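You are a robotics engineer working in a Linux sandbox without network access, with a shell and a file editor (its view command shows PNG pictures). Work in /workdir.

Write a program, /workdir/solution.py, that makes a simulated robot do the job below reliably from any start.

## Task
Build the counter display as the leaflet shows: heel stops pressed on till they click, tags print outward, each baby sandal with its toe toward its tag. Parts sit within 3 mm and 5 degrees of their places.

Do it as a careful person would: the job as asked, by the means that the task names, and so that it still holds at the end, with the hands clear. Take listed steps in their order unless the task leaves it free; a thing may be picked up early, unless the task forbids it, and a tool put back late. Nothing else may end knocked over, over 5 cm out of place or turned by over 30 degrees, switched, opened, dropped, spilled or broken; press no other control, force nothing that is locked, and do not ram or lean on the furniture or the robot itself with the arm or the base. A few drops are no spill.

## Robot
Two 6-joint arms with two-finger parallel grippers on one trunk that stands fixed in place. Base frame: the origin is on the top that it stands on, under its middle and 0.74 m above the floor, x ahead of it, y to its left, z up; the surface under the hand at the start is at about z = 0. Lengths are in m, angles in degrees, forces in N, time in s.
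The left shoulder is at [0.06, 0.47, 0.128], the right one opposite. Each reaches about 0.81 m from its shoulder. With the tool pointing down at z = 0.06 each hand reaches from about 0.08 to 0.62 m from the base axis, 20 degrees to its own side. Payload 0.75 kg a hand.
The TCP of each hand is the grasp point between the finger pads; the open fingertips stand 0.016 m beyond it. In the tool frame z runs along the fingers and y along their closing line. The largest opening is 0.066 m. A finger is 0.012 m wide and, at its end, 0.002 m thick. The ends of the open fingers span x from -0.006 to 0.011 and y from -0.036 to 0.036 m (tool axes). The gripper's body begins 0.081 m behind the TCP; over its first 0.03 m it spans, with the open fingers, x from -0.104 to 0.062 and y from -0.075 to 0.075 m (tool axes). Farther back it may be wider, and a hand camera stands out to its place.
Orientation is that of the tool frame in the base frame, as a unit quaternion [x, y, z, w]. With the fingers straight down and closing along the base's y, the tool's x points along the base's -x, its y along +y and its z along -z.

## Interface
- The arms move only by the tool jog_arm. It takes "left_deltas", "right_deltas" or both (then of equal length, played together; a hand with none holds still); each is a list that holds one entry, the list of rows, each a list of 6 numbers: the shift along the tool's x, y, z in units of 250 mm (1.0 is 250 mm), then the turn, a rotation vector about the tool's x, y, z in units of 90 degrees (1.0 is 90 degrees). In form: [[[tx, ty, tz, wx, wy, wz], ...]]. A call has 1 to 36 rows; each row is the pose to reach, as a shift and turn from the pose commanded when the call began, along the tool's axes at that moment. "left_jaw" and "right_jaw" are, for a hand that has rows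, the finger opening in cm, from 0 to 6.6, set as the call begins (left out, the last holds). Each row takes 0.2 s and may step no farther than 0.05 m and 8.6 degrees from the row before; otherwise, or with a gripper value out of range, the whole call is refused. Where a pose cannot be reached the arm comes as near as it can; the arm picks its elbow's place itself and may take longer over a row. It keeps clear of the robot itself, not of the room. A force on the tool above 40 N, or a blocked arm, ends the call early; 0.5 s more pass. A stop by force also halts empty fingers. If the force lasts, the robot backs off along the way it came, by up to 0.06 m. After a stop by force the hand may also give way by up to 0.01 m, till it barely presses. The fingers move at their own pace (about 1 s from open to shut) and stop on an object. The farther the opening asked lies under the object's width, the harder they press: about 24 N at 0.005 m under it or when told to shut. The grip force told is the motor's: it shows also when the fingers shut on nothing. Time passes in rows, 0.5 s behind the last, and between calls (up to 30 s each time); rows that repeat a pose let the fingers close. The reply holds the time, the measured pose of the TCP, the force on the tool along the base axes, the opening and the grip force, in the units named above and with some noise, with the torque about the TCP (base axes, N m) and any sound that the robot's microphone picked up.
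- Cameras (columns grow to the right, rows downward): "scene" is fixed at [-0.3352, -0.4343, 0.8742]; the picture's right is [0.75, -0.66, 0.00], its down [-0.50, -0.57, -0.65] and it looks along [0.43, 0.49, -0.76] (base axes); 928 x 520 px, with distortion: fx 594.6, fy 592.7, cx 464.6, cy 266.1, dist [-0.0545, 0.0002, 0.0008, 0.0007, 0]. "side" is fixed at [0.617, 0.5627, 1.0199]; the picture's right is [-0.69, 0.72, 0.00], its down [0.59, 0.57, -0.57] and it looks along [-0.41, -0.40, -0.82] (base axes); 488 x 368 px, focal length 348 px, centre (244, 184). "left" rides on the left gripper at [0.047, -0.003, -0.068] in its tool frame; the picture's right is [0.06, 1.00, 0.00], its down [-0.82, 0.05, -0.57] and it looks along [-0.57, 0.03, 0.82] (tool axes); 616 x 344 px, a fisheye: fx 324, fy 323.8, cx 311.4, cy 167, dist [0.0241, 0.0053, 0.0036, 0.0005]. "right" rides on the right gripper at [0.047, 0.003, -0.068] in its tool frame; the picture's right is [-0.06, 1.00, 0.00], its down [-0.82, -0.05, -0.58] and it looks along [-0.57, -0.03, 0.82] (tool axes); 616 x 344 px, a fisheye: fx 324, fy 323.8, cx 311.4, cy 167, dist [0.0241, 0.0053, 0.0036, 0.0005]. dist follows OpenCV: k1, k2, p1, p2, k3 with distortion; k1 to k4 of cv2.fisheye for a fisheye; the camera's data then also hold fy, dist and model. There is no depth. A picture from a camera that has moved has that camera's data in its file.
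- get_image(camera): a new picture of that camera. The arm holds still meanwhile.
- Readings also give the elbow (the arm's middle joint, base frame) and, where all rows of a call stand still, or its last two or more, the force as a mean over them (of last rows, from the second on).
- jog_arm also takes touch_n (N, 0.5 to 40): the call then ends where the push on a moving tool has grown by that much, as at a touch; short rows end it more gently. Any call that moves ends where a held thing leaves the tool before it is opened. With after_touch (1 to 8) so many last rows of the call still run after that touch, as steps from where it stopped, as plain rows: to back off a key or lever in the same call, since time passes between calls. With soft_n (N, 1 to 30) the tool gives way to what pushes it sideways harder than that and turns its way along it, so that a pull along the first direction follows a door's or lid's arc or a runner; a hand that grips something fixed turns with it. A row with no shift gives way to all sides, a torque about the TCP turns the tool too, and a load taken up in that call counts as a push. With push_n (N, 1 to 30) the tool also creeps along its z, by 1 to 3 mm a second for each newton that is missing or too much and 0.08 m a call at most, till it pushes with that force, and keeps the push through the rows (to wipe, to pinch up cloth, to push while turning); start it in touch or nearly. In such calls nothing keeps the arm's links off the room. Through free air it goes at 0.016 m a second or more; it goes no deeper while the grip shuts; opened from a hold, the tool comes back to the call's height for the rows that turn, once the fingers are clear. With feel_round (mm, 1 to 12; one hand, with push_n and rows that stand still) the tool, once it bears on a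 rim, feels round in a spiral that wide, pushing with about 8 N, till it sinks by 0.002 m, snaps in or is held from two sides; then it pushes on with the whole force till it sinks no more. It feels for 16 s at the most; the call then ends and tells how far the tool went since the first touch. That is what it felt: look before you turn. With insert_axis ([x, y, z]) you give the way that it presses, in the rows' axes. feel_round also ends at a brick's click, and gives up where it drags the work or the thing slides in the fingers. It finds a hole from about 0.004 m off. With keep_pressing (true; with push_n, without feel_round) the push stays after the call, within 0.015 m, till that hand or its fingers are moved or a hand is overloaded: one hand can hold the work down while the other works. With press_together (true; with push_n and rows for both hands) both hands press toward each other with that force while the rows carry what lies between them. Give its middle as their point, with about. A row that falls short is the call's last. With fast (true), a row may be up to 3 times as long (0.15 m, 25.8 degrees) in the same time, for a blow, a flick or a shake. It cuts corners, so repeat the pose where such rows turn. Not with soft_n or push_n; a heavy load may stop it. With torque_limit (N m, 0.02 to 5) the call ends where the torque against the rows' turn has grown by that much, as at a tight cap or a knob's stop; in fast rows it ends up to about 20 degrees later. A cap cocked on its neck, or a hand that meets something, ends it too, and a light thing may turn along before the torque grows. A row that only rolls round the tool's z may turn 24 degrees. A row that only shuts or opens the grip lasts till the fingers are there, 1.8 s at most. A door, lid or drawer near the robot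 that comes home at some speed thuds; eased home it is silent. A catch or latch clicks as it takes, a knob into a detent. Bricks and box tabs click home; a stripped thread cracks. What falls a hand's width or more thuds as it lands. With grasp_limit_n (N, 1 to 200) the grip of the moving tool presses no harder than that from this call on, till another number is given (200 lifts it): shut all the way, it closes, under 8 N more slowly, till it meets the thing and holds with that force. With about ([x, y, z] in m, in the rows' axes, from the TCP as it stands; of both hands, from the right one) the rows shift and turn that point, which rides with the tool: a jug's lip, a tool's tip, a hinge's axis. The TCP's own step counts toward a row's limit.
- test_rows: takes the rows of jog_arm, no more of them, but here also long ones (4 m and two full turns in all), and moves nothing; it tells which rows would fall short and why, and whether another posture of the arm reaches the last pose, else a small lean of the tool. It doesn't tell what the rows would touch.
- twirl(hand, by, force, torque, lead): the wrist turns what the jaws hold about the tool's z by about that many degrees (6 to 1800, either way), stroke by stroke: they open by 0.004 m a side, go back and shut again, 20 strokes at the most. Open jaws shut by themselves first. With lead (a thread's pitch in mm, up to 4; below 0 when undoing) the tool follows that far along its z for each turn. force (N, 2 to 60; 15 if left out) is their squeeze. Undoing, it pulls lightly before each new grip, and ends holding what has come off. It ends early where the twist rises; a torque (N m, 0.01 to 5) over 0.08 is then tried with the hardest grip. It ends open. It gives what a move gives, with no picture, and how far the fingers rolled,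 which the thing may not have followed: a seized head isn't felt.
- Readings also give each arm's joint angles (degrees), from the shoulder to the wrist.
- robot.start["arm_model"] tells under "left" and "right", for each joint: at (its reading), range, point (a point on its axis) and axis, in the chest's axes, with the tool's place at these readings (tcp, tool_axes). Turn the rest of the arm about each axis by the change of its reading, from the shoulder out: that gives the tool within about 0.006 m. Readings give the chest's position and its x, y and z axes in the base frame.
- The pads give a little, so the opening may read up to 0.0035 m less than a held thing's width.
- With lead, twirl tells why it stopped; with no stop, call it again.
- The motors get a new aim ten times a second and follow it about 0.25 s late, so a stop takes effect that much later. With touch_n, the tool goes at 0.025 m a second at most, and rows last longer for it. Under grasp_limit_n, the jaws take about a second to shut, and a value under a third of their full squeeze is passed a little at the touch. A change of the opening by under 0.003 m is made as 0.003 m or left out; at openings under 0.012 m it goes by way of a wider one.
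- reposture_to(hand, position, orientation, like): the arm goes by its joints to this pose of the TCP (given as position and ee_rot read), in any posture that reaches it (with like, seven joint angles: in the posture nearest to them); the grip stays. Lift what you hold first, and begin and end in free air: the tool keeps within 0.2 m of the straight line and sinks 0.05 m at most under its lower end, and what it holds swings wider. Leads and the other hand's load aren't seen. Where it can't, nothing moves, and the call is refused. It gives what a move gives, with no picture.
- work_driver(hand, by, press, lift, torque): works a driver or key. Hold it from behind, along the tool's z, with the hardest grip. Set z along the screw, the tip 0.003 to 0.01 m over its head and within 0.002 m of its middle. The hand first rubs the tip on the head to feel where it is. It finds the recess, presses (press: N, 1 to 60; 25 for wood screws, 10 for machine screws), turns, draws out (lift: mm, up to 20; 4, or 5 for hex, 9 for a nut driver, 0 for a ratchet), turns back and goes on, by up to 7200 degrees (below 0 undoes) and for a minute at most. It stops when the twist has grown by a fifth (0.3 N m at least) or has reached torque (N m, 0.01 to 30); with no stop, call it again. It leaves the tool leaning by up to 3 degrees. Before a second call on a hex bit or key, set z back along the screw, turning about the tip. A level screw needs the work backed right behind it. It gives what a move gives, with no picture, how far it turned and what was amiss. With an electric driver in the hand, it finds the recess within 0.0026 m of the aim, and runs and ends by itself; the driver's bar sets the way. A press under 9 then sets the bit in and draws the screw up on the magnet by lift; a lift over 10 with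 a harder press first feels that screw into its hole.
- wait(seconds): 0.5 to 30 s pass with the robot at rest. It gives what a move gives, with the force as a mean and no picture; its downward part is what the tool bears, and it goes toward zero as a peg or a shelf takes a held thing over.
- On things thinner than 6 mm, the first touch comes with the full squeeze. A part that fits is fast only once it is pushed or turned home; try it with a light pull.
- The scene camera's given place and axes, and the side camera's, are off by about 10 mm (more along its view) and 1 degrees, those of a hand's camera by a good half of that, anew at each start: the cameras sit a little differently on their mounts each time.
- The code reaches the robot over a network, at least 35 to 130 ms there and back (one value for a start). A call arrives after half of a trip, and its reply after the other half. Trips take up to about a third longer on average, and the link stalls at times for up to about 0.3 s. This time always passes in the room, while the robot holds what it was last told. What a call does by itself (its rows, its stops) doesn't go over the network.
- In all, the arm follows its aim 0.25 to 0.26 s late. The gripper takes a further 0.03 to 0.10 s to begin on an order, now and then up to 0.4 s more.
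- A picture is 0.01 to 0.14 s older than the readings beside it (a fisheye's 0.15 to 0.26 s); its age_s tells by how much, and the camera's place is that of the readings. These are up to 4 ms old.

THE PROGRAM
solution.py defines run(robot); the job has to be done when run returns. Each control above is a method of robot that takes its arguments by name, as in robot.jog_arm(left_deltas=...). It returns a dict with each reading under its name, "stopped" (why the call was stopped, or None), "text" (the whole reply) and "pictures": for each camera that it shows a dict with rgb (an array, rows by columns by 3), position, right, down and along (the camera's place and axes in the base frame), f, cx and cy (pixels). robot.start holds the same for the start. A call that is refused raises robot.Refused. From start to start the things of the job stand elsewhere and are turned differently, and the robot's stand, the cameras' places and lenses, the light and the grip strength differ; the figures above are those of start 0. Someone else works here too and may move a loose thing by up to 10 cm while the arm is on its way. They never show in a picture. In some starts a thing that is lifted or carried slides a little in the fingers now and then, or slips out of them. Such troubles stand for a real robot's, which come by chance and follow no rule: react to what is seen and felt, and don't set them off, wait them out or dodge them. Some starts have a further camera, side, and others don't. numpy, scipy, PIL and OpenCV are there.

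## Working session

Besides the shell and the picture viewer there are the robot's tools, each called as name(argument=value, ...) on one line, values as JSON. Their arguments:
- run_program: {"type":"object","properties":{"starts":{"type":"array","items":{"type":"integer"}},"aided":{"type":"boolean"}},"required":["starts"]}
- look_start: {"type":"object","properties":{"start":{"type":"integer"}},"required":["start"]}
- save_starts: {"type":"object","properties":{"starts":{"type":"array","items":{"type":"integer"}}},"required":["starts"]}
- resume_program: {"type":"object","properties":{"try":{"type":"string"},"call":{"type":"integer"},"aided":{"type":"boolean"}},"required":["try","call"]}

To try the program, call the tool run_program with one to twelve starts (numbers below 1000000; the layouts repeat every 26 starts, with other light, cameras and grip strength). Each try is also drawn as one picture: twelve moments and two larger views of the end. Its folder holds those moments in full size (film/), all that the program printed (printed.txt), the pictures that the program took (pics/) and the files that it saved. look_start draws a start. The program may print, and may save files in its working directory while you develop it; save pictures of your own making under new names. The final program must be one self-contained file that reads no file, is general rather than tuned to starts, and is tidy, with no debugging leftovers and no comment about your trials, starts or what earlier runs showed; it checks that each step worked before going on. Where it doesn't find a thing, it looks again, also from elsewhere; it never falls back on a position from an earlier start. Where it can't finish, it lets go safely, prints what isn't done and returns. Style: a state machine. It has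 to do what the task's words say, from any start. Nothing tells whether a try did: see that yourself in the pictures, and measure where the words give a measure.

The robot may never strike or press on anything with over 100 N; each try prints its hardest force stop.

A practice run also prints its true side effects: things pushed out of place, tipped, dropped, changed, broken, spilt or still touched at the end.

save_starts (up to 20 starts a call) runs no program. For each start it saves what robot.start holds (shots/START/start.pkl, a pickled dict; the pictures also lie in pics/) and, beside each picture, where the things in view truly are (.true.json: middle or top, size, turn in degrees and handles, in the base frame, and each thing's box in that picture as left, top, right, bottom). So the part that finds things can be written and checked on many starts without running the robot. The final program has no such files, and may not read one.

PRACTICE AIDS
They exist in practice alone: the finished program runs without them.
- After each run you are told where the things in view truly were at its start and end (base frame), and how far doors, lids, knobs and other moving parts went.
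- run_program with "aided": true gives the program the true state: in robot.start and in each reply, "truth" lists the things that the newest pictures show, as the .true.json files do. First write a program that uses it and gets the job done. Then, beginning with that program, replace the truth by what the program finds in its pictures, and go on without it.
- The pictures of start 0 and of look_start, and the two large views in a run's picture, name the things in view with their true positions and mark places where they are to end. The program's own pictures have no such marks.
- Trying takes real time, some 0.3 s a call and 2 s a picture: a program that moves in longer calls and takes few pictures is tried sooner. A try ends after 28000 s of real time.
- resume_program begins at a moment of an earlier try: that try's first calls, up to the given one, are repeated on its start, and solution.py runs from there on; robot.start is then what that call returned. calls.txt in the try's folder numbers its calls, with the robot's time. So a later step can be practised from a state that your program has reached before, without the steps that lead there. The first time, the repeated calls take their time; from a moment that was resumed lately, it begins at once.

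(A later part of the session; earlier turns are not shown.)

View /workdir/runs/030_start125/film.png

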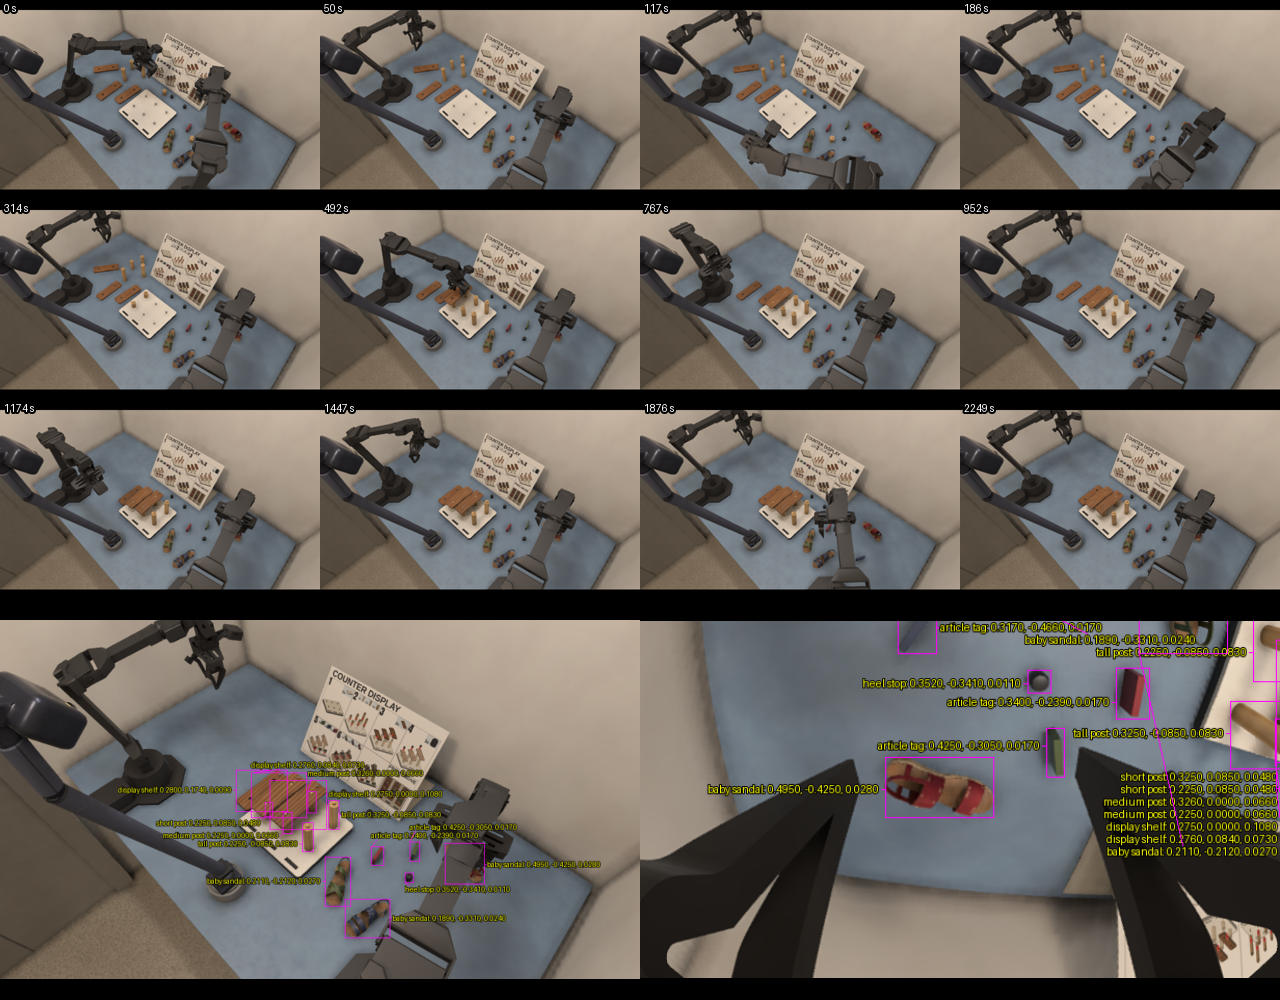

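```bash
cd /workdir && cat src/d_parts.py
```

```text
# ---------------------------------------------------------------- the plate

PLATE_TOP = 0.024
COLUMNS = (0.085, 0.0, -0.085)
PEG_ROWS = (0.07, -0.03)
SLOT_ROW = -0.097
PEG_HEIGHT = 0.014


def round_outline(eye, radius, bottom, top, feature, n, x=0.0, y=0.0, weight=1.0):
    """The silhouette of a cylinder along z: its bottom rim, its top rim and its sides."""
    towards = np.arctan2(eye[1] - y, eye[0] - x)
    width = np.arccos(min(1.0, radius / max(np.hypot(eye[0] - x, eye[1] - y), 1e-6)))
    edges = []
    for z, end in ((bottom, -1), (top, 1)):
        span = (width, 2 * np.pi - width) if end * (eye[2] - z) > 0 else (-width, width)
        count = int(radius * (span[1] - span[0]) / (3.5 * MM) + 1.5) * (span[1] - span[0] > 0.6)
        rim = arc((x, y, z), radius, towards + np.linspace(*span, count + 2)[1:-1], feature, weight)
        edges.append(rim._replace(outward=rim.outward + end * Z))
    for a in (towards + width, towards - width) if width > 0.3 else ():
        out = rot_z(a) @ X
        edges.append(straight((x, y, bottom) + radius * out, (x, y, top) + radius * out, n, out, feature, weight))
    return edges


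def plate_outline(eye):
    """The plate in its own frame, which lies on the table under its middle with the slots toward -x."""
    edges = rounded_rectangle(0.11475, 0.12975, 0.012, PLATE_TOP - 0.0006, 0.008, "light")
    for y in COLUMNS:
        for out, half, length, n in ((X, 0.0052, 0.02, 8), (-X, 0.0052, 0.02, 8), (Y, 0.0228, 0.003, 2), (-Y, 0.0228, 0.003, 2)):
            middle, along = np.array([SLOT_ROW, y, PLATE_TOP - 0.0006]) + half * out, np.cross(Z, out)
            middle[2] -= 0.5 * MM * ((eye - middle) @ out < 0)
            edges.append(straight(middle - length * along, middle + length * along, n, -out, "light"))
        for x in PEG_ROWS:
            edges += round_outline(eye, 0.00485, PLATE_TOP + 0.002, PLATE_TOP + 0.011, "dark", 3, x, y, weight=0.5)[2:]
    return edges


PLATE_SOLIDS = [box((-0.115, -0.13, 0), (0.115, 0.13, PLATE_TOP))] + [
    cylinder(0.005, PLATE_TOP, PLATE_TOP + PEG_HEIGHT, x, y) for x in PEG_ROWS for y in COLUMNS]


# ---------------------------------------------------------------- the loose parts
# Each part's frame lies under its middle and has the plate's axes once the part is in its place.

TURNS = np.array([pose(turn=rot_z(angle * DEG)) for angle in range(0, 360, 15)])


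def only(stretch, keep):
    return Edge(stretch.points[keep], stretch.along[keep], stretch.outward[keep], stretch.feature, stretch.weight)


def beside(eye, edges, solid):
    """The edges without the points that are seen before or behind the solid."""
    space = Space([solid])
    return [only(e, space.depth(eye, unit(e.points - eye), 0.5 * MM) > 1) for e in edges]


# A way to pinch a part: the point between the pads, how far down the fingers it lies, the turn of the
# closing line from y, the part's width there, the hand's tilts about that line, and a cost.
Pinch = namedtuple("Pinch", "point depth turn width tilts cost")


class Kind:
    """What all kinds of part share. A rest is a pose in which the part can lie on the table; the
    fingers keep above the height `floor` on it; it is lined up to within `aim` and sinks by `engage` onto
    or into its seat. Its outline is good to `roughness`. In its seat it may be off by `leeway` (sideways, in height, in turn); `slips`
    are the ways in which it may sit badly, and `swings` are large turns that it may take in the fingers.
    Only its marks tell whether it is turned round or, by `overturn`, upside down."""

    is_round, has_front, overturn, least_support, least_paint = False, False, None, 0.6, 0.5
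    roughness, aim, rests, swings = 0.0, 0.5 * MM, [pose()], ()
    leeway, slips = (4.5 * MM, 5 * MM, 6 * DEG), [pose()]
    just_placed = spread(3 * MM, np.array([1, 2, 3]) * DEG)

    def paints(self):
        return [self.paint] * len(self.solids)

    def held_outline(self, eye):
        return self.outline(eye)

    def seated_outline(self, eye):
        return self.outline(eye)

    def marks(self, view, T, occluders):
        """Evidence that the front and that the top are where this pose has them, and the most that this view could give."""
        return (0.0, 0.0), (0.0, 0.0)


class Post(Kind):
    family, paint, is_round, radius = "post", "wood", True, 0.013
    floor, engage, just_placed = 0.005, PEG_HEIGHT, spread(3 * MM, np.array([0.3, 0.3, 3]) * DEG)

    def __init__(self, name, length):
        self.name, self.length = name, length
        self.solids = [cylinder(self.radius, 0, length), cylinder(0.005, length, length + 0.008)]
        self.rests = [pose(), pose((-length / 2, 0, self.radius), rot_y(90 * DEG))]
        self.pinches = [Pinch((0, 0, length - drop), 0.004, 0, 0.026, range(-60, 61, 15), cost)
                        for drop, cost in ((min(0.03, 0.4 * length), 0), (0.008, 1))]

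    def outline(self, eye):
        body = round_outline(eye, 0.01285, 0.0003, self.length - 0.0004, "warmth", int(self.length / 0.005))
        tenon = round_outline(eye, 0.0049, self.length, self.length + 0.0068, "warmth", 3)[1:]
        return beside(eye, body, self.solids[1]) + beside(eye, tenon, self.solids[0])


class Shelf(Kind):
    family, name, paint, has_front = "shelf", "shelf", "wood", True
    thickness, holes, pin, pin_top = 0.008, (-0.05, 0.05), 0.075, 0.016
    solids = [box((-0.088, -0.029, 0), (0.088, 0.029, thickness)), cylinder(0.003, thickness, pin_top, pin)]
    floor, engage = 0.0015, 0.008
    leeway, slips = (4 * MM, 3.5 * MM, 3.2 * DEG), [pose(), pose(Z * 0.0045, rot_y(4.3 * DEG)), pose(Z * 0.0045, rot_y(-4.3 * DEG))]
    pinches = [Pinch((x, 0, 0.004), 0.01, 0, 0.058, range(-30, 31, 10), (x / 0.02) ** 2) for x in (0, -0.02, 0.02, -0.045, 0.045, -0.068, 0.068)]

    def border(self, eye):
        edges = []
        for e in rounded_rectangle(0.0879, 0.02895, 0.01, self.thickness, 0.0065, "warmth"):
            facing = (unit(eye - e.points) * e.outward).sum(1) > 0.2
            edges += [only(e, ~facing), only(e, facing)._replace(feature="light")]
        return edges

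    def outline(self, eye):
        edges = self.border(eye)
        for x in self.holes:
            rim = arc((x, 0, self.thickness), 0.0058, np.arange(0, 360, 30) * DEG, "light", sense=-1)
            facing = (unit(eye - rim.points) * rim.outward).sum(1) > 0.1
            edges += [only(rim, facing), only(rim, ~facing)._replace(feature="warmth", weight=0.5)]
        return edges

    def seated_outline(self, eye):
        """On its posts the shelf shows a dark ring round each tenon; the pin's top is grey."""
        around = np.arange(0, 360, 24) * DEG
        rings = [arc((x, 0, self.thickness), 0.0059, around, "light", sense=-1) for x in self.holes]
        return self.border(eye) + rings + [arc((self.pin, 0, self.pin_top), 0.003, around, "coolness", 0.7)]

    def marks(self, view, T, occluders):
        """The pin stands at the back."""
        evidence = clarity = 0.0
        for end in (1, -1):
            head = apply(T, [(end * self.pin, 0, self.pin_top - MM)])
            ray = unit(head[0] - view.eye) @ T[:3, :3]
            behind = np.array([end * self.pin, 0]) + ray[:2] * (self.pin_top - self.thickness) / max(-ray[2], 0.1)
            patch = view.project(head + MM * np.array([(0, 0, 0), X, -X, Y, -Y]) @ T[:3, :3].T)
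            if np.all(abs(behind) < (0.084, 0.024)) and view.is_clear(patch).all() and not occluders.hides(view.eye, head)[0]:
                grey = 1 - 2 * ramp(view.sample(view.feature("warmth"), patch).min(), 0.4, 0.65)
                weight = min(2.0, (0.3 / norm(head[0] - view.eye)) ** 2)
                evidence, clarity = evidence + end * grey * weight, clarity + weight
        return (evidence, 0.0), (clarity, 0.0)


class Stop(Kind):
    family, name, paint, is_round, radius, length = "stop", "heel stop", "black", True, 0.01, 0.022
    least_paint, solids = 0.3, [cylinder(radius, 0, length)]
    rests, overturn = [pose(), pose((-length / 2, 0, radius), rot_y(90 * DEG))], pose(Z * length, rot_y(np.pi))
    floor, engage, swings = 0.003, 0.009, (-24 * DEG, -12 * DEG, 12 * DEG, 24 * DEG)
    aim, leeway = 0.4 * MM, (4.5 * MM, 6 * MM, 8 * DEG)
    pinches = [Pinch((0, 0, 0.013), 0.005, 0, 0.02, tilts, cost) for tilts, cost in ((range(-50, 11, 10), 0), (range(20, 51, 10), 3))]

    def outline(self, eye):
        """The glossy bevel round the top mirrors the surroundings, so the flat top stands in for it."""
        edges = round_outline(eye, 0.0095, 0.001, 0.0195, "dark", 6)
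        edges[1] = round_outline(eye, 0.0083, 0, self.length, "dark", 1)[1]
        return edges

    def held_outline(self, eye):
        """From close by the near rim of the top shows too, which tells how the stop leans."""
        edges = round_outline(eye, 0.00962, 0.0008, 0.0195, "dark", 6)
        edges[1] = round_outline(eye, 0.008, 0, self.length, "dark", 1)[1]
        rim = arc((0, 0, self.length), 0.008, np.arctan2(eye[1], eye[0]) + np.linspace(-60, 60, 7) * DEG, "light")
        return edges + [rim] * bool(eye[2] > self.length + 0.006)

    def marks(self, view, T, occluders):
        """The bore shows as a dark spot on the lower end."""
        towards = apply(inverse(T), view.eye) - Z * self.length / 2
        frontal, end = abs(unit(towards)[2]), np.sign(towards[2])
        clarity = min(2.0, (frontal / norm(towards)) ** 2 / 8) * ramp(frontal, 0.25, 0.45)
        points = apply(T, Z * self.length * (end > 0) + np.vstack([radius * TURNS[:, :3, 0] for radius in (0.0015, 0.0055)]))
        uv = view.project(points)
        if clarity < 0.3 or not view.is_clear(uv).all() or occluders.hides(view.eye, points).any():
            return super().marks(view, T, occluders)
        inner, outer = view.sample(view.feature("lightness"), uv).reshape(2, -1)
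        darker = np.percentile(outer, 30) - inner.min()
        return (0.0, end * (1 - 2 * ramp(darker, 0.1, 0.4)) * clarity), (0.0, clarity)


class Tag(Kind):
    """A small slab with its print toward -x."""

    family, has_front, overturn = "tag", True, pose(Z * 0.034, rot_x(np.pi))
    solids = [box((-0.0045, -0.022, 0), (0.0045, 0.022, 0.034))]
    rests = [pose(), pose((-0.017, 0, 0.0045), rot_y(90 * DEG))]
    floor, engage, rounding = 0.012, 0.008, 0.0011
    pinches = [Pinch((0, 0, 0.026), 0.006, 0, 0.044, range(-60, 61, 10), 0), Pinch((0, 0, 0.026), 0.006, 90 * DEG, 0.009, range(-45, 46, 15), 0)]

    def __init__(self, colour):
        self.name, self.paint = colour + " tag", colour

    def outline(self, eye):
        """The silhouette of the rounded edges, without the faces that are seen so flat that they mirror the surroundings."""
        middle, half = self.solids[0].T[:3, 3], self.solids[0].half - self.rounding
        faces = [(a, unit(eye - middle - a * half) @ a > 0.18) for a in np.r_[np.eye(3), -np.eye(3)]]
        edges = []
        for (a, a_shows), (b, b_shows) in itertools.product(faces, faces):
            if a @ b == 0 and a_shows and not b_shows:
                centre, reach = middle + (a + b) * half, np.cross(a, b) * (half - 0.3 * MM)
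                centre += self.rounding * unit(np.cross(eye - centre, reach)) * np.sign(np.cross(eye - centre, reach) @ (a + b))
                edges.append(straight(centre - reach, centre + reach, int(norm(reach) / 0.002) + 1, a + b, self.paint + "ness"))
        return edges

    def marks(self, view, T, occluders):
        """The light print is on the front face: a long line at the top and a short one under it."""
        towards = apply(inverse(T), view.eye) - Z * 0.017
        frontal, face = abs(unit(towards)[0]), np.sign(towards[0])
        clarity = min(2.0, (frontal / norm(towards)) ** 2 / 2) * ramp(frontal, 0.25, 0.45)
        y, z = (axis.ravel() for axis in np.meshgrid(np.arange(-17, 18), np.arange(5, 30)))
        points = apply(T, np.c_[np.full(len(y), face * 4.5), y, z] * MM)
        uv = view.project(points)
        clear = view.is_clear(uv) & ~occluders.hides(view.eye, points)
        if clarity < 0.2 or clear.mean() < 0.7:
            return super().marks(view, T, occluders)
        texts = [(height >= 23) | ((height >= 13) & (abs(y) <= 11)) for height in (z, 34 - z)]
        lightness = view.sample(view.feature("lightness"), uv)[clear]
        upright, overturned = (np.linalg.lstsq(np.c_[text, np.ones(len(y)), y, z][clear], lightness, rcond=None)[0][0] for text in texts)
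        printed = ramp(max(upright, overturned), 0.02, 0.1)
        return clarity * np.array([face * (1 - 2 * printed), printed * np.clip((upright - overturned) / 0.06, -1, 1)]), (clarity, clarity * (face < 0))


class Sandal(Kind):
    """A sole with its toe toward -x, arched bands over it and a strap round the heel."""

    family, least_support, roughness = "sandal", 0.45, 0.7 * MM
    half_length, sole_top, floor, engage, leeway = 0.0675, 0.0107, 0.0025, 0.0, (1.8 * MM, 4 * MM, 3 * DEG)
    pinches = [Pinch((0.012, 0.0012, 0.006), 0.01, 0, 0.035, range(-40, 41, 10), 0), Pinch((-0.03, 0, 0.006), 0.01, 0, 0.044, range(-40, 41, 10), 12)]
    just_placed = spread(np.array([3, 3, 0.3]) * MM, np.array([0.2, 0.2, 3]) * DEG)
    SQUASH = np.array([1, 0.86, 1])
    STATIONS = np.linspace(-90, 90, 11) * DEG
    LEFT = CubicSpline(STATIONS, np.array([0, 6.6, 17.1, 21.7, 22.9, 19.4, 17.9, 17.2, 14.6, 8.8, -0.3]) * MM)
    RIGHT = CubicSpline(STATIONS, np.array([0, -10, -20.1, -22.5, -22.1, -15.1, -13.6, -15.5, -14.4, -8.4, -0.3]) * MM)

    def __init__(self, colour, bands, heel_height):
        """Each band is given in mm: where its left and right feet stand, its width and its height."""
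        self.name, self.paint = colour + " sandal", colour
        stations = np.linspace(-90, 90, 31) * DEG
        x = self.half_length * np.sin(stations)
        self.sole = np.c_[np.r_[x, x[-2::-1]], np.r_[self.RIGHT(stations), self.LEFT(stations[-2::-1])], np.full(61, self.sole_top)]
        self.ribbons = [self.band(*np.array(band) * MM) for band in bands]
        around = np.linspace(-90, 90, 13) * DEG
        loop = np.vstack([[22, -15], np.c_[34 + 28.4 * np.cos(around), 0.2 + 14.9 * np.sin(around)], [22, 15.4]])
        loop = np.c_[loop, heel_height + 0.165 * (loop[:, 0] - 36)] * MM
        self.ribbons.append((loop + Z * 0.0032, loop - Z * 0.0032))
        for foot, head in ((15.8, 14.4), (-14.8, -14)):
            upright = line((44.8, foot, 10.8), (44.8, head, heel_height), 5) * MM
            self.ribbons.append((upright + X * 0.0031, upright - X * 0.0031))
        top = max(rail[:, 2].max() for ribbon in self.ribbons for rail in ribbon)
        self.solids = [box((-0.0675, -0.023, 0), (-0.005, 0.023, self.sole_top)), box((-0.005, -0.016, 0), (0.0675, 0.019, self.sole_top)),
                       box((-0.05, -0.021, self.sole_top), (-0.01, 0.021, 0.031)), box((-0.005, -0.015, self.sole_top), (0.033, 0.018, top)),
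                       box((0.033, -0.015, self.sole_top), (0.063, 0.016, (heel_height + 7) * MM))]

    def paints(self):
        return ["wood"] * 2 + [self.paint] * 3

    def band(self, left, right, width, height):
        angles, middle, rails = np.linspace(2, 178, 19) * DEG, (left + right) / 2, []
        for side in (1, -1):
            x = middle + (left - right) / 2 * np.cos(angles) + side * width / 2
            a, b = self.LEFT(np.arcsin(x / self.half_length)), self.RIGHT(np.arcsin(x / self.half_length))
            rise = height + 0.325 * (x - middle) - self.sole_top
            rails.append(np.c_[x, (a + b) / 2 + ((a - b) / 2 - 0.0004) * np.cos(angles), self.sole_top + rise * np.sin(angles) ** 0.95])
        return rails

    def outline(self, eye):
        ahead = unit(Z * 0.02 - eye)
        across = unit(np.cross(ahead, (0.3, 0.2, 1)))
        axes = np.c_[across, np.cross(ahead, across), ahead]

        def pixels(points):
            local = (points - eye) @ axes
            return np.clip(local[..., :2] / np.maximum(local[..., 2:], 0.005) * norm(eye) * 1500 + 200, 0, 399)

        def is_bare(points):
            u, v = np.round(pixels(points)).astype(int).T
            return straps[v, u] == 0

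        def sideways(points, along, outward):
            side = np.cross(unit(points - eye), along)
            lean = (unit(side) * outward).sum(1)
            return unit(side) * np.sign(lean)[:, None], (abs(lean) > 0.15) & (norm(side) > 0.3)

        straps = np.zeros((400, 400), np.uint8)
        for a, b in self.ribbons:
            for quad in pixels(np.stack([a[1:], a[:-1], b[:-1], b[1:]], 1)):
                cv2.fillConvexPoly(straps, (quad * 16).astype(np.int32), 1, shift=4)
        points, along = (self.sole[1:] + self.sole[:-1]) / 2, unit(np.diff(self.sole, axis=0))
        outward = np.cross(along, Z)
        points[(unit(eye - points) * outward).sum(1) > 0.05, 2] = 0.0012
        side, keep = sideways(points, along, outward)
        edges = [only(edge(points, along, outward, "warmth", 0.7), keep & is_bare(points + side * 2 * MM) & is_bare(points - side * 2 * MM))]
        for rail, other in (pair for ribbon in self.ribbons for pair in (ribbon, ribbon[::-1])):
            points, along = (rail[1:] + rail[:-1]) / 2, unit(np.diff(rail, axis=0))
            face = unit(np.cross(along, (rail - other)[1:]))
            side, keep = sideways(points, along, np.cross(face, along))
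            keep &= is_bare(points + side * 1.5 * MM) & is_bare(points + side * 2.5 * MM)
            points = points + 0.8 * MM * face * np.sign((face * side).sum(1))[:, None]
            edges.append(only(edge(points, along, side, self.paint + "ness"), keep))
        return edges

    def held_outline(self, eye):
        """The soft sandal is narrower while it is squeezed."""
        return [e._replace(points=e.points * self.SQUASH) for e in self.outline(eye / self.SQUASH)]


POSTS = [Post("short post", 0.04), Post("medium post", 0.075), Post("tall post", 0.11)]
SHELF, STOP = Shelf(), Stop()
TAGS = [Tag(colour) for colour in ("red", "blue", "green")]
SANDALS = [Sandal("red", [(-36.3, -36.1, 21.2, 25.4), (21.9, 11, 21.3, 51.4)], 38.3),
           Sandal("blue", [(-44, -44.1, 11.1, 22.5), (-26.6, -26.5, 12.1, 28.7), (0.3, 16.3, 13.8, 45.6), (16.2, -1.9, 14.1, 43.8)], 33.2),
           Sandal("green", [(-42.5, -13.6, 13.1, 30.3), (-14, -43.2, 14, 32.3), (23.2, 13.7, 11.3, 51.4)], 36.2)]
```

```bash
cd /workdir && cat src/j_planning.py
```

```text
# ---------------------------------------------------------------- planning grips and moves

PAD_MIDDLE = 0.0025
CAMERA_AXIS = np.array([-0.57, 0, 0.82])
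HOVER = 0.025
RELAY_COST = 5.0
SKEWS = np.array([pose(turn=rot_z(turn * DEG) @ rot_y(lean * DEG)) for turn in (0, -15, 15, -30, 30) for lean in (0, -12, 12, -24, 24)])
TIP_SKIN = FINGER_SKIN[FINGER_SKIN[:, 2] > -0.01] * [1, 0, 1]

# A grip is the tool's pose in the part's frame. A berth is where an arm holds a part with it at the start
# or end of a move, with the opening that the fingers have room for and how far they go straight up.
Grip = namedtuple("Grip", "T width cost")
Berth = namedtuple("Berth", "arm grip part opening rise cost")
Move = namedtuple("Move", "thing pick place seat cost")


class Seat:
    """A place in the display, given on the plate or on the part in another seat."""

    def __init__(self, kind, column, place, base=None):
        self.kind, self.column, self.place, self.base, self.thing = kind, column, pose(place), base, None
        self.seen_off, self.doubts = {}, 0  # for each arm, how far off its camera last saw the seat
        self.name = f"{kind.name} in the {('left', 'middle', 'right')[column]} column"

    def pose(self, plate):
        return (plate if self.base is None else self.base.pose(plate)) @ self.place

    def is_done(self):
        return self.thing is not None and (self.kind is not STOP or self.thing.has_clicked)


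def leaflet_steps():
    """The seats, step by step as the leaflet has them."""
    posts = [Seat(POSTS[c], c, (x, y, PLATE_TOP)) for c, y in enumerate(COLUMNS) for x in PEG_ROWS]
    shelves = [Seat(SHELF, c, (np.mean(PEG_ROWS), y, PLATE_TOP + POSTS[c].length)) for c, y in enumerate(COLUMNS)]
    stops = [Seat(STOP, c, (SHELF.pin, 0, SHELF.thickness), shelf) for c, shelf in enumerate(shelves)]
    tags = [Seat(TAGS[c], c, (SLOT_ROW, y, PLATE_TOP - Tag.engage)) for c, y in enumerate(COLUMNS)]
    sandals = [Seat(SANDALS[c], c, (-0.008, 0, SHELF.thickness), shelf) for c, shelf in enumerate(shelves)]
    return [posts, shelves, stops, tags, sandals]


def is_upright(T):
    return T[2, 2] > 0.9


def is_overturned(T):
    return T[2, 2] < -0.9


def part_skin(kind, step=0.012):
    return np.vstack([skin(solid, step) for solid in kind.solids])


def straddles():
    """Tool poses in a shelf's frame with one open fingertip on the heel stop and the other on the shelf.

    The pin lies behind the rear post, so a push on the stop alone would lever the shelf off the front post."""
    lean, result = np.arcsin(STOP.length / (FULL_OPENING + 2 * MM)), []
    for tilt, flip in itertools.product(range(-40, 41, 10), (0, np.pi)):
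        R = rot_y(-lean) @ rot_x(tilt * DEG) @ rot_z(np.pi / 2) @ DOWN @ rot_z(flip)
        tip = np.array([0.003 - 0.005 * np.sign(round(R[2, 0], 3)), np.sign(R[0, 1]) * FULL_OPENING / 2, FINGERTIP])
        result.append((pose((SHELF.pin, 0, SHELF.thickness + STOP.length) - R @ tip, R), tip, (tilt / 35) ** 2))
    return result


def grips(kind, T):
    """The grips that suit a part lying at this pose, with the fingertips clear of what it rests on."""
    if is_overturned(T):
        return [grip._replace(T=kind.overturn @ grip.T) for grip in grips(kind, kind.rests[1])]
    ground, result = apply(T, part_skin(kind))[:, 2].min(), []
    flips = (0,) if kind.is_round else (0, np.pi)
    rolls = (0, np.pi) if kind.is_round and not is_upright(T) else (0,)
    for pinch, flip, roll in itertools.product(kind.pinches, flips, rolls):
        for tilt in list(pinch.tilts) + [-80, -55, 80] * (not is_upright(T)):
            G = pose(pinch.point, rot_z(pinch.turn + roll) @ rot_y(tilt * DEG) @ DOWN @ rot_z(flip)) @ pose((-PAD_MIDDLE, 0, -pinch.depth))
            W = T @ G
            if W[2, 2] < -0.45 and abs(W[2, 1]) < 0.2:
                back = max(0, (kind.floor - apply(G, TIP_SKIN)[:, 2].min()) / -G[2, 2], (ground + 1.5 * MM - apply(W, TIP_SKIN)[:, 2].min()) / -W[2, 2])
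                if pinch.depth + back < 0.02:
                    blindness = 3 * ramp(W[2, :3] @ CAMERA_AXIS, -0.35, 0.0)
                    result.append(Grip(G @ pose(-Z * back), pinch.width, pinch.cost + (tilt / 35) ** 2 + blindness))
    return result


def clears_table(grip, rest):
    """Whether the hand stays over the table with the part in this rest."""
    T = rest @ grip.T
    return apply(T, PALM_SKIN)[:, 2].min() > 0.005 and apply(T, TIP_SKIN)[:, 2].min() > -2 * MM


class Planner:
    """Plans how one part gets to a seat: at once, or by way of a free spot on the table."""

    def __init__(self, arms, thing, others, fixed, plate, ahead=()):
        """fixed maps each arm to the solids that it must keep clear of, apart from the parts and the plate.
        ahead are the parts as they will stand in the display by the time that this one is needed."""
        self.arms, self.thing, self.kind, self.fixed, self.plate = arms, thing, thing.kind, fixed, plate
        self.present, self.others = others, others + list(ahead)
        self.grips = [grip._replace(cost=grip.cost + 3 * sum(np.allclose(grip.T, T, atol=0.002) for T in thing.failed_grips))
                      for grip in grips(self.kind, thing.T)]
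        self.skin = part_skin(self.kind)

    def spaces(self, arm, T):
        """What the fingers and what the rest of the arm must avoid, by a part at this pose."""
        under = apply(T, self.skin)
        under = under[under[:, 2] < under[:, 2].min() + 2 * MM]
        groups = [other.solids() for other in (self.present if T is self.thing.T else self.others)] + [placed(self.plate, PLATE_SOLIDS)]
        beside_it = [solids for solids in groups if under[0, 2] < 0.005 or Space(solids).gap(under) > 2 * MM]
        return Space(sum(beside_it, self.fixed[arm])), Space(sum(groups, self.fixed[arm] + [TABLE]))

    def clearance(self, grip, T):
        """How far the fingers go straight up to be well over the part."""
        return apply(T, self.skin)[:, 2].max() - apply(T @ grip.T, FINGER_SKIN)[:, 2].min() + HOVER

    def strains(self, arm, grip, poses, T):
        tools = poses @ grip.T
        return np.maximum(arm.strain(tools), arm.strain(shifted(tools, Z * (self.clearance(grip, T) + 0.005))))

    def berth(self, arm, grip, poses, picking, spaces):
        """The best of these poses of the part for the grip, or None."""
        rise, best, skews = self.clearance(grip, poses[0]), None, self.skews(poses)
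        strains = self.strains(arm, grip, poses, poses[0]) + (skews / (12 * DEG)) ** 2
        for k in np.argsort(strains):
            if strains[k] >= (np.inf if best is None else best.cost):
                break
            tools = [shifted(poses[k] @ grip.T, Z * height) for height in (0, rise / 2, rise)]
            body = Router(arm, spaces[1], min(FULL_OPENING, grip.width + 0.014))
            room = min(body.body_gaps(arm.solve(tool), 0.03).min() for tool in tools)
            for slack in (0.007, 0.004, 0.0022) if room > 0.005 else ():
                opening = min(FULL_OPENING, grip.width + 2 * slack + 0.04 * np.sin(skews[k]))
                gap = spaces[0].gap(np.vstack([apply(tool, fingers_skin(opening)) for tool in tools]), 0.012)
                cost = strains[k] + 4 * ramp(room, 0.025, 0.0) ** 2 + 5 * ramp(gap, 0.01, 0.0) ** 3 + 4 * ramp(slack, 0.007, 0.001) ** 2
                if gap > 0.5 * MM and (best is None or cost < best.cost):
                    best = Berth(arm, grip, poses[k], opening, rise if picking else self.kind.engage + HOVER, cost)
        return best

    def turned(self, T):
        return T @ TURNS if self.kind.is_round and (is_upright(T) or is_overturned(T)) else T[None]

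    def skewed(self, T, grip):
        """The poses that a hand may go by to pick the part: a thin one swings into line with the closing pads."""
        pivot = pose(apply(grip.T, (PAD_MIDDLE, 0, 0.006)))
        return T @ pivot @ SKEWS @ inverse(pivot) if grip.width < 0.01 else self.turned(T)

    def skews(self, poses):
        return norm(rotvec(poses[0, :3, :3].T @ poses[:, :3, :3])) * (not self.kind.is_round)

    def berths(self, grips, seat=None):
        """For every arm and grip, a bound on the cost and a function that gives the berth: at a seat, or where the part lies."""
        T, picking, table = self.thing.T if seat is None else seat.pose(self.plate), seat is None, {}
        for arm in self.arms:
            spaces = self.spaces(arm, T)
            for k, grip in enumerate(grips):
                poses = self.skewed(T, grip) if picking else self.turned(T)
                bound = (self.strains(arm, grip, poses, T) + (self.skews(poses) / (12 * DEG)) ** 2).min()
                if bound < np.inf:
                    table[arm, k] = bound + grip.cost / 2, cache(partial(self.berth, arm, grip, poses, picking, spaces))
        return table

    def direct(self, seat, limit=np.inf):
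        picks, places, best = self.berths(self.grips), self.berths(self.grips, seat), None
        for key in sorted((key for key in picks if key in places), key=lambda key: picks[key][0] + places[key][0]):
            if picks[key][0] + places[key][0] >= limit:
                break
            pick = picks[key][1]()
            place = pick and places[key][1]()
            if place and pick.cost + place.cost + pick.grip.cost < limit:
                limit = pick.cost + place.cost + pick.grip.cost
                best = Move(self.thing, pick, place, seat, limit)
        return best

    def best_berths(self, count, seat=None, rest=pose()):
        """The best berths, at a seat or where the part lies, with grips that also suit this rest on the table."""
        found, suitable = [], [grip for grip in (self.grips if seat is None else grips(self.kind, pose())) if clears_table(grip, rest)]
        for bound, berth in sorted(self.berths(suitable, seat).values(), key=lambda entry: entry[0]):
            if len(found) >= count and bound > found[count - 1].cost + found[count - 1].grip.cost / 2:
                break
            found = sorted(filter(None, found + [berth()]), key=lambda b: b.cost + b.grip.cost / 2)
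        return found[:count]

    def spots(self, rest):
        """Poses of the part in this rest on the free table, and a cost for crowded and for outlying ones."""
        space = space_of(self.others, self.fixed[self.arms[0]] + placed(self.plate, PLATE_SOLIDS))
        cells = GRID[::3, ::3].reshape(-1, 3)
        cells = cells[(cells[:, 0] > 0.04) & (cells[:, 0] < 0.6) & (abs(cells[:, 1]) < 0.55)]
        free = np.minimum(space.distances(cells + Z * 0.008).min(0), space.distances(cells + Z * 0.07).min(0))
        lookup = cKDTree(cells)
        poses = np.array([pose(cell) for cell in cells[free > 0.03]])
        if not (self.kind.is_round and is_upright(rest)):
            poses = (poses[:, None] @ TURNS).reshape(-1, 4, 4)
        foot = np.unique(np.round(apply(rest, part_skin(self.kind, 0.03)) * [1, 1, 0], 3), axis=0)
        apart, nearest = lookup.query(foot @ poses[:, :3, :3].transpose(0, 2, 1) + poses[:, None, :3, 3])
        room = (free[nearest] - apart).min(1)
        cost = 3 * ramp(room, 0.04, 0.005) ** 2 + 0.5 * norm(poses[:, :3, 3] - self.plate[:3, 3])
        return poses[room > 0.012] @ rest, cost[room > 0.012]

    def relay(self, seat, limit=np.inf, picks=None):
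        """A move to a spot from which the part can then be brought to the seat."""
        picks = picks or self.best_berths(5)
        return self.by_way_of(pose(), picks, self.best_berths(4, seat), limit) if picks else None

    def lay(self, seat, limit=np.inf):
        """A move that lays a fallen part where it can then be stood up."""
        T = self.thing.T
        if is_upright(T) or limit < np.inf:
            return None
        rest = self.kind.rests[1] @ self.kind.overturn if is_overturned(T) else shifted(T, -self.thing.middle())
        rest = shifted(rest, -Z * apply(rest, self.skin)[:, 2].min())
        ups = [Berth(arm, grip, rest, 0, 0, 0) for grip in grips(self.kind, rest) for arm in self.arms
               if clears_table(grip, rest) and clears_table(grip, pose())]
        return self.by_way_of(rest, self.best_berths(5, rest=rest), ups, limit)

    def by_way_of(self, rest, picks, places, limit):
        """The best move from one of the picks to a rest from which one of the places' grips can take the part."""
        if not picks or not places:
            return None
        spots, crowding = self.spots(rest)
        turns = TURNS[::2] if self.kind.is_round and is_upright(rest) else TURNS[:1]

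        def bounds(berth):
            return self.strains(berth.arm, berth.grip, spots[:, None] @ turns, rest).min(1) + berth.cost + berth.grip.cost / 2
        downs, ups = (np.array([bounds(berth) for berth in berths]) for berths in (picks, places))
        totals = downs[:, None] + ups[None] + crowding + RELAY_COST
        best, tries = None, 0
        while totals.min() < limit and tries < (150 if best is None else 25):
            i, j, k = np.unravel_index(np.argmin(totals), totals.shape)
            pick, place, tries = picks[i], places[j], tries + 1
            totals[i, j, (norm(spots[:, :3, 3] - spots[k, :3, 3]) < 0.02) & (spots[:, :3, 1] @ spots[k, :3, 1] > 0.9)] = np.inf
            totals[:, :, k] += 0.3
            down = self.berth(pick.arm, pick.grip, self.turned(spots[k]), False, self.spaces(pick.arm, spots[k]))
            up = down and self.berth(place.arm, place.grip, self.turned(spots[k]), True, self.spaces(place.arm, spots[k]))
            cost = up and sum(b.cost + b.grip.cost / 4 for b in (pick, down, up, place)) + crowding[k] + RELAY_COST
            if up and cost < limit:
                best, limit = Move(self.thing, pick, down, None, cost), cost
        return best

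    def onward(self, held, seat, aside):
        """A move for the part as it now lies in the fingers: to the seat if that suits, or else onto the table."""
        T, tips = seat.pose(self.plate), apply(held.grip.T, TIP_SKIN)
        if not aside and tips[:, 2].min() > self.kind.floor - 2.5 * MM and Space(self.kind.solids).gap(tips) < -1.5 * MM:
            place = self.berth(held.arm, held.grip, self.turned(T), False, self.spaces(held.arm, T))
            if place is not None:
                return Move(self.thing, held, place, seat, place.cost)
        return self.relay(seat, picks=[held])
```

```bash
cd /workdir && cat src/e_arm.py src/f_route.py
```

```text
# ---------------------------------------------------------------- arms

FRICTION_BAND = np.array([0.12, 0.25, 0.35, 0.2, 0.25, 0.2]) * DEG
GIVE = np.array([0.2, 0.19, 0.24, 0.7, 0.7, 0.7]) * DEG  # how far each joint yields to one newton metre
STEADY_LEAD = np.array([0.5, 0.5, 0.5, 0.9, 0.5, 0.9])  # the share of each joint's usual lead that just holds it still
SHOULDER = np.eye(6)[1]
# Expected size of an arm's faults: joint zeros, camera place and turn, shoulder place and turn, tool place.
FAULT_SIZE = np.r_[np.array([1.5, 1, 1, 3, 2, 3]) * DEG, [7 * MM] * 3, [0.6 * DEG] * 3,
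                   [0.7 * MM] * 3, np.array([0.5, 0.5, 0.05]) * DEG, [0.5 * MM] * 3]


class Trouble(Exception):
    """A step did not go as planned."""


class Hitch(Trouble):
    """A step could not be taken, and nothing was disturbed."""


class Arm:
    """One arm. Joint angles are the ones that its motors read; poses are calibrated."""

    def __init__(self, robot, name):
        self.robot, self.name = robot, name
        side = 1 if name == "right" else -1
        self.chain = Chain(side)
        self.nominal_mount = pose((0.0469, side * 0.0028, -0.068), rot_z(-side * 176.55 * DEG) @ rot_y(35.08 * DEG) @ rot_z(-90 * DEG))
        self.calibrate(np.zeros(len(FAULT_SIZE)))
        self.play, self.sag, self.clicks = np.zeros(6), np.zeros(6), 0
        self.take(robot.start)
        self.aim = self.q
        self.first_picture = robot.start["pictures"][name]
        self.table_colour = table_colour(self.preview(self.q))

    def calibrate(self, fault):
        shoulder = pose(self.chain.shoulder)
        self.fault, self.zeros, self.tip = fault, fault[:6], pose(fault[18:])
        self.mount = nudged(self.nominal_mount, fault[6:12])
        self.stand = nudged(shoulder, fault[12:18]) @ inverse(shoulder)

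    def frames(self, q):
        upper, fore, tool = self.chain.frames(q + self.zeros)
        return self.stand @ upper, self.stand @ fore, self.stand @ tool @ self.tip

    def tool(self, q=None):
        return self.frames(self.q if q is None else q)[2]

    def camera(self, q):
        return self.tool(q) @ self.mount

    def slopes(self, function):
        """How each fault nudges the pose that the function returns."""
        fault, T, columns = self.fault, function(), []
        for step in 1e-5 * np.eye(len(fault)):
            self.calibrate(fault + step)
            columns.append(difference(function(), T) / 1e-5)
        self.calibrate(fault)
        return np.array(columns).T

    def solve(self, T):
        return self.chain.solve(inverse(self.stand) @ T @ inverse(self.tip)) - self.zeros

    def joints(self, T, excess=0.0):
        """The joint readings that put the tool at this pose, or None."""
        q = self.solve(T)
        return q if np.all((q > JOINT_LOW - excess) & (q < JOINT_HIGH + excess)) else None

    def strain(self, T):
        """How awkward each of the tool poses is for the arm; infinite where it is out of reach."""
        q = self.solve(T)
        spare = np.minimum(q - JOINT_LOW, JOINT_HIGH - q) / DEG
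        cost = ((ramp(spare, 15, 0) ** 2).sum(-1) + 4 * ramp(spare[..., 2], 30, 0) ** 2
                + (q[..., 3] / (50 * DEG)) ** 2 + (q[..., 5] / (200 * DEG)) ** 2)
        return np.where(spare.min(-1) > 4, cost, np.inf)

    def friction(self, q=None):
        """How far the aim of each joint must lead to move it; the shoulder's share grows with its load."""
        _, fore, tool = self.chain.frames(self.q if q is None else q)
        return FRICTION_BAND + SHOULDER * 1.4 * DEG * norm(((fore + tool)[:3, 3] / 2 - self.chain.shoulder)[:2])

    def take(self, reply):
        """Takes over the readings; the rounded joint angles and tool pose refine each other."""
        self.reply, self.opening = reply, reply[self.name + "_gripper_width"]
        self.bearing, self.squeeze = reply[self.name + "_force"][2], reply[self.name + "_finger_force"]
        self.clicks += any(text.startswith("heard") and ("snap" in text or "click" in text) for text in reply["text"].splitlines())
        q = np.delete(reply[self.name + "_joint angles"], 2) * DEG
        read = pose(reply[self.name + "_position"], Rotation.from_quat(reply[self.name + "_ee_rot"]).as_matrix())
        J, weight = self.chain.jacobian(q), spread(0.1 * MM, 0.05 * DEG)
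        self.q = q + np.linalg.solve(J.T @ weight @ J + spread(0.03 * DEG, 0.03 * DEG), J.T @ weight @ difference(read, self.chain.tool(q)))

    def rows(self, aims):
        back = inverse(self.chain.tool(self.aim))
        steps = [back @ self.chain.tool(q) for q in aims]
        return [[[float(v) for v in np.r_[T[:3, 3] / 0.25, rotvec(T[:3, :3]) / (np.pi / 2)]] for T in steps]]

    def send(self, aims, jaw=None, **options):
        """Runs one call through these joint aims."""
        order = {self.name + "_deltas": self.rows(aims), **options}
        if jaw is not None:
            order[self.name + "_jaw"] = float(np.clip(jaw, 0, FULL_OPENING) * 100)
        was, steps = self.q, np.diff([self.aim] + list(aims), axis=0)
        self.take(self.robot.jog_arm(**order))
        if self.reply["stopped"] or "out of reach" in self.reply["text"]:
            self.aim, self.play = self.q, np.zeros(6)
            if "out of reach" in self.reply["text"]:
                raise Hitch(f"the {self.name} arm cannot go that way")
            raise Trouble(f"the {self.name} arm was stopped: {self.reply['stopped']}")
        band = self.friction()
        for step in np.where(abs(steps).sum(0) > 4 * band, steps, (steps.sum(0) - self.q + was) / len(steps)):
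            self.play = np.clip(self.play + step / band, -1, 1)
        self.aim = aims[-1]

    def divide(self, a, b, stride):
        """Joint aims from a to b that move the tool by no more than the stride each."""
        n = max(1, int(np.ceil(abs(b - a).max() / (stride * 200 * DEG))))
        while True:
            aims = line(a, b, n + 1)
            tools = [self.chain.tool(q) for q in aims]
            steps = np.array([difference(A, B) for A, B in zip(tools[1:], tools)])
            if norm(steps[:, :3]).max() <= stride and norm(steps[:, 3:]).max() <= stride * 180 * DEG:
                return list(aims[1:])
            n += 1 + n // 8

    def follow(self, path, jaw=None, stride=0.044):
        """Goes through the joint waypoints and comes to rest. A rising shoulder has both weight and friction against it."""
        aims = [self.aim]
        for a, b in zip([self.aim + SHOULDER * (self.q - self.aim)] + path, path):
            for q in (a, b):
                aims += self.divide(aims[-1], q - 2 * (b[1] < a[1]) * SHOULDER * self.friction(q), stride)
        aims = aims[1:] + aims[-1:] * 2
        for part in np.array_split(aims, 1 + len(aims) // 30):
            self.send(list(part), jaw)

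    def glide(self, T, step=0.015, touching=False):
        """Moves the tool straight to a pose, aiming beyond it by the friction and by the sag last seen in free air."""
        start = self.tool()
        way = difference(T, start)
        count = int(max(norm(way[:3]) / step, norm(way[3:]) / (5 * DEG))) + 1
        path = [self.joints(nudged(start, way * share), 2.5 * DEG) for share in np.arange(1, count + 1) / count]
        if any(q is None for q in path):
            raise Hitch(f"the {self.name} arm cannot reach that far")
        if not touching:
            self.sag = self.aim - self.q - self.play * self.friction()
        moves = abs(path[-1] - self.q) > 0.5 * FRICTION_BAND.min()
        play = np.where(moves, 0.25 * self.play + 0.75 * np.sign(path[-1] - self.q), self.play)
        aims = [q + self.sag + play * self.friction() for q in path]
        self.send(self.divide(self.aim, aims[0], 0.04) + aims[1:] + aims[-1:] * 2)

    def rise(self, height):
        """Lifts the tool straight off what it touches, by as much of this height as it reaches."""
        for T in (shifted(self.tool(), Z * h) for h in np.linspace(height, 0, 8, endpoint=False)):
            if self.joints(T) is not None:
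                return self.glide(T, touching=True)

    def line_up(self, T, point, tolerance):
        """Brings the tool to where a dip of the shoulder alone takes a point of it to its place under the pose T.

        The joints stick and slip, so each try ends a little off; the shoulder moves the hand almost straight down.
        In the end the other joints' aims are eased back, so that none is left on the verge of slipping."""
        goal, target = self.joints(T), apply(T, point)
        if goal is None:
            raise Hitch(f"the {self.name} arm cannot reach that far")
        arc = (apply(self.tool(goal + 0.01 * SHOULDER), point) - target) / 0.01
        leads, is_eased = [], False
        for height in (0.026, 0.01):
            self.glide(self.tool(goal + SHOULDER * height / arc[2]))
            leads.append(self.aim - self.q)
        for k in range(24):
            miss = apply(self.tool(self.q + SHOULDER * (goal - self.q)), point) - target
            note("   miss", (miss - arc * miss[2] / arc[2])[:2] / MM, "h %.1f" % ((apply(self.tool(), point) - target)[2] / MM), (self.q - goal) / DEG * 10)  # dev
            is_near = norm(miss - arc * miss[2] / arc[2]) < tolerance * (1 + k / 12 + 0.4 * is_eased)
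            if is_near and is_eased:
                break
            is_eased = is_near or k == 23
            if is_eased:
                self.send([np.where(SHOULDER, self.aim, self.q + STEADY_LEAD * np.mean(leads, 0))] * 2)
                self.play *= SHOULDER
            else:
                self.glide(self.tool(goal + SHOULDER * min(self.q[1] - goal[1], 0.004 / arc[2])))
                leads.append(self.aim - self.q)

    def sink(self, point, level):
        """Dips by the shoulder until a point of the tool is at this height or something bears it."""
        free = np.clip(self.bearing, 2, 8)
        for _ in range(5):
            left = apply(self.tool(), point)[2] - level
            if left < 0 or self.bearing > free + 5:
                break
            turn = max(left + MM, 2.5 * MM) / -self.chain.jacobian(self.q)[2, 1] + (1 - self.play[1]) * self.friction()[1]
            self.send([self.aim + SHOULDER * turn * share for share in (0.4, 0.7, 1.0, 1.0, 1.0)])
            self.play[1] = 1.0
            note("   sink %.1f -> %.1f" % (left / MM, (apply(self.tool(), point)[2] - level) / MM), self.reply[self.name + "_force"])  # dev

    def bear_down(self, point, force, turn):
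        """Adds about this force, straight down, to what a point of the tool presses with, and turns the tool a little."""
        J, lever = self.chain.jacobian(self.q), self.tool()[:3, :3] @ point
        torques = J.T @ np.r_[-Z, np.cross(Z, lever)] * force
        self.send([self.aim + GIVE * torques + np.linalg.solve(J, np.r_[0, 0, 0, turn])] * 4)

    def set_jaw(self, opening, **options):
        self.send([self.aim] * 3, opening, **options)

    def reset_aim(self):
        """Makes the present pose the commanded one, which a stopped call leaves unknown."""
        self.aim, self.play = self.q, np.zeros(6)
        T = self.chain.tool(self.aim)
        self.take(self.robot.reposture_to(hand=self.name, position=T[:3, 3].tolist(), like=list(self.reply[self.name + "_joint angles"]),
                                          orientation=Rotation.from_matrix(T[:3, :3]).as_quat().tolist()))

    def preview(self, q):
        """The geometry of a view from these joint angles."""
        return View(self.first_picture, self, q)

    def look(self):
        """Takes a picture once the arm stands still."""
        for _ in range(4):
            was = self.q
            self.take(self.robot.wait(seconds=0.5))
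            if abs(self.q - was).max() < 0.1 * DEG:
                break
        return View(self.robot.get_image(camera=self.name)["pictures"][self.name], self, self.q)


# ---------------------------------------------------------------- routes through free air

UPPER_ARM_SOLID = box((-0.03, -0.035, -0.03), (0.08, 0.035, 0.335))
UPPER_SKIN = skin(box((-0.03, -0.035, 0.18), (0.08, 0.035, 0.335)), 0.055)
FORE_SKIN = skin(box((-0.035, -0.045, -0.03), (0.035, 0.045, FOREARM + 0.03)), 0.046)
LEVERS = np.array([0.8, 0.8, 0.55, 0.3, 0.33, 0.14])
ROUTE_MARGIN = 0.022
LINK_ALLOWANCE = 0.006  # the links' boxes are this much larger than the links
FOOT_GUARD = 0.055  # the robot refuses to bring a hand nearer than this to the core of its own foot


def perch(arm, bearing, radius, z, tilt=0.0):
    """A tool pose in the arm's own plane; the bearing counts from straight ahead toward the middle."""
    turn = rot_z(arm.chain.side * bearing)
    return pose(arm.chain.shoulder * [1, 1, 0] + turn @ X * radius + Z * z, turn @ rot_y(tilt) @ DOWN)


class Router:
    """Finds an arm's way through a space, with what its hand carries (points in the tool frame)."""

    def __init__(self, arm, space, opening, load=()):
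        self.arm, self.space, self.margin = arm, space, ROUTE_MARGIN
        self.hand = np.vstack([PALM_SKIN, fingers_skin(opening)])
        self.tips = np.vstack([fingers_skin(opening), np.reshape(load, (-1, 3))])
        self.upper_arm, self.foot = Space([UPPER_ARM_SOLID]), Space([cylinder(0.06, 0, 0.05, *arm.chain.shoulder[:2])])

    def body_gaps(self, q, limit):
        """The room round the arm behind the fingers, and between the hand and the arm's own upper part and foot."""
        upper, fore, tool = self.arm.frames(q)
        links = np.minimum(*(self.space.gaps(points, limit) for points in (apply(fore, FORE_SKIN), apply(upper, UPPER_SKIN))))
        return np.r_[self.space.gaps(apply(tool, PALM_SKIN), limit), links + LINK_ALLOWANCE,
                     self.upper_arm.gap(apply(inverse(upper) @ tool, np.vstack([PALM_SKIN[::3], self.tips[::3]])), limit) + LINK_ALLOWANCE,
                     self.foot.gap(apply(tool, self.hand), limit + FOOT_GUARD) - FOOT_GUARD]

    def gaps(self, q, limit=0.06):
        return np.r_[self.space.gaps(apply(self.arm.tool(q), self.tips), limit), self.body_gaps(q, limit)]

    def gap(self, q):
        return self.gaps(q).min()

    def is_free(self, a, b, margins_a=1.0, margins_b=1.0):
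        """Whether the straight way in the joints keeps the margin, which may taper toward what is near its ends."""
        length, gone = abs(b - a) @ LEVERS + 1e-9, 0.0
        while gone < length:
            margins = np.minimum(self.margin, np.minimum(margins_a + 0.1 * gone, margins_b + 0.1 * (length - gone)))
            spare = (self.gaps(a + (b - a) * gone / length) - margins).min()
            if spare < 0:
                return False
            gone += max(0.008, 1.3 * spare)
        return True

    def ways_out(self, q):
        """Short straight ways from q into freer air, as lists of waypoints."""
        T, ways = self.arm.tool(q), [[q]]
        margins = self.gaps(q) - 2 * MM
        inward = unit((self.arm.chain.shoulder - T[:3, 3]) * [1, 1, 0])
        for direction in (Z, -T[:3, 2], unit(Z + inward), unit(Z - inward), unit(0.3 * Z - inward)):
            way = [q]
            for rise in (0.04, 0.09, 0.15, 0.22):
                step = self.arm.joints(shifted(T, direction * rise))
                if step is None or not self.is_free(way[-1], step, margins + 0.1 * (rise - 0.04)):
                    break
                way = way + [step]
                ways.append(way)
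        return ways

    def route(self, a, b):
        """Joint waypoints from a to b, with the full margin if that can be had; or None."""
        for self.margin in (ROUTE_MARGIN, 0.7 * ROUTE_MARGIN):
            path = self.search(a, b)
            if path is not None:
                return path
        return None

    def search(self, a, b):
        margins_a, margins_b = self.gaps(a) - 2 * MM, self.gaps(b) - 2 * MM

        def is_open(p, q):
            key = p.tobytes(), q.tobytes()
            if key not in known:
                known[key] = self.is_free(p, q, margins_a if p is a else 1.0, margins_b if q is b else 1.0)
            return known[key]
        known, vias, random = {}, [[]], np.random.default_rng(0)
        if is_open(a, b):
            return [b]
        for _ in range(30):
            bearing = random.uniform(min(a[0], b[0]) - 0.3, max(a[0], b[0]) + 0.3)
            q = self.arm.joints(perch(self.arm, bearing, random.uniform(0.22, 0.42), random.uniform(0.2, 0.34), random.uniform(-0.3, 0.3)))
            if q is not None and self.gap(q) > 1.5 * self.margin:
                vias.append([np.r_[q[:5], random.choice([a[5], b[5], 0.0])]])
        options = [(out, via, back[::-1]) for out, via, back in itertools.product(self.ways_out(a), vias, self.ways_out(b))]
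        options.sort(key=lambda option: (abs(np.diff(sum(option, []), axis=0)) @ LEVERS).sum() + 0.5 * len(option[1]))
        for out, via, back in options:
            if all(is_open(p, q) for p, q in zip([out[-1]] + via, via + [back[0]])):
                path = out + via + back
                for stop in path[1:-1]:
                    k = next(k for k, q in enumerate(path) if q is stop)
                    path = path[:k] + path[k + is_open(path[k - 1], path[k + 1]):]
                return path[1:]
        return None
```

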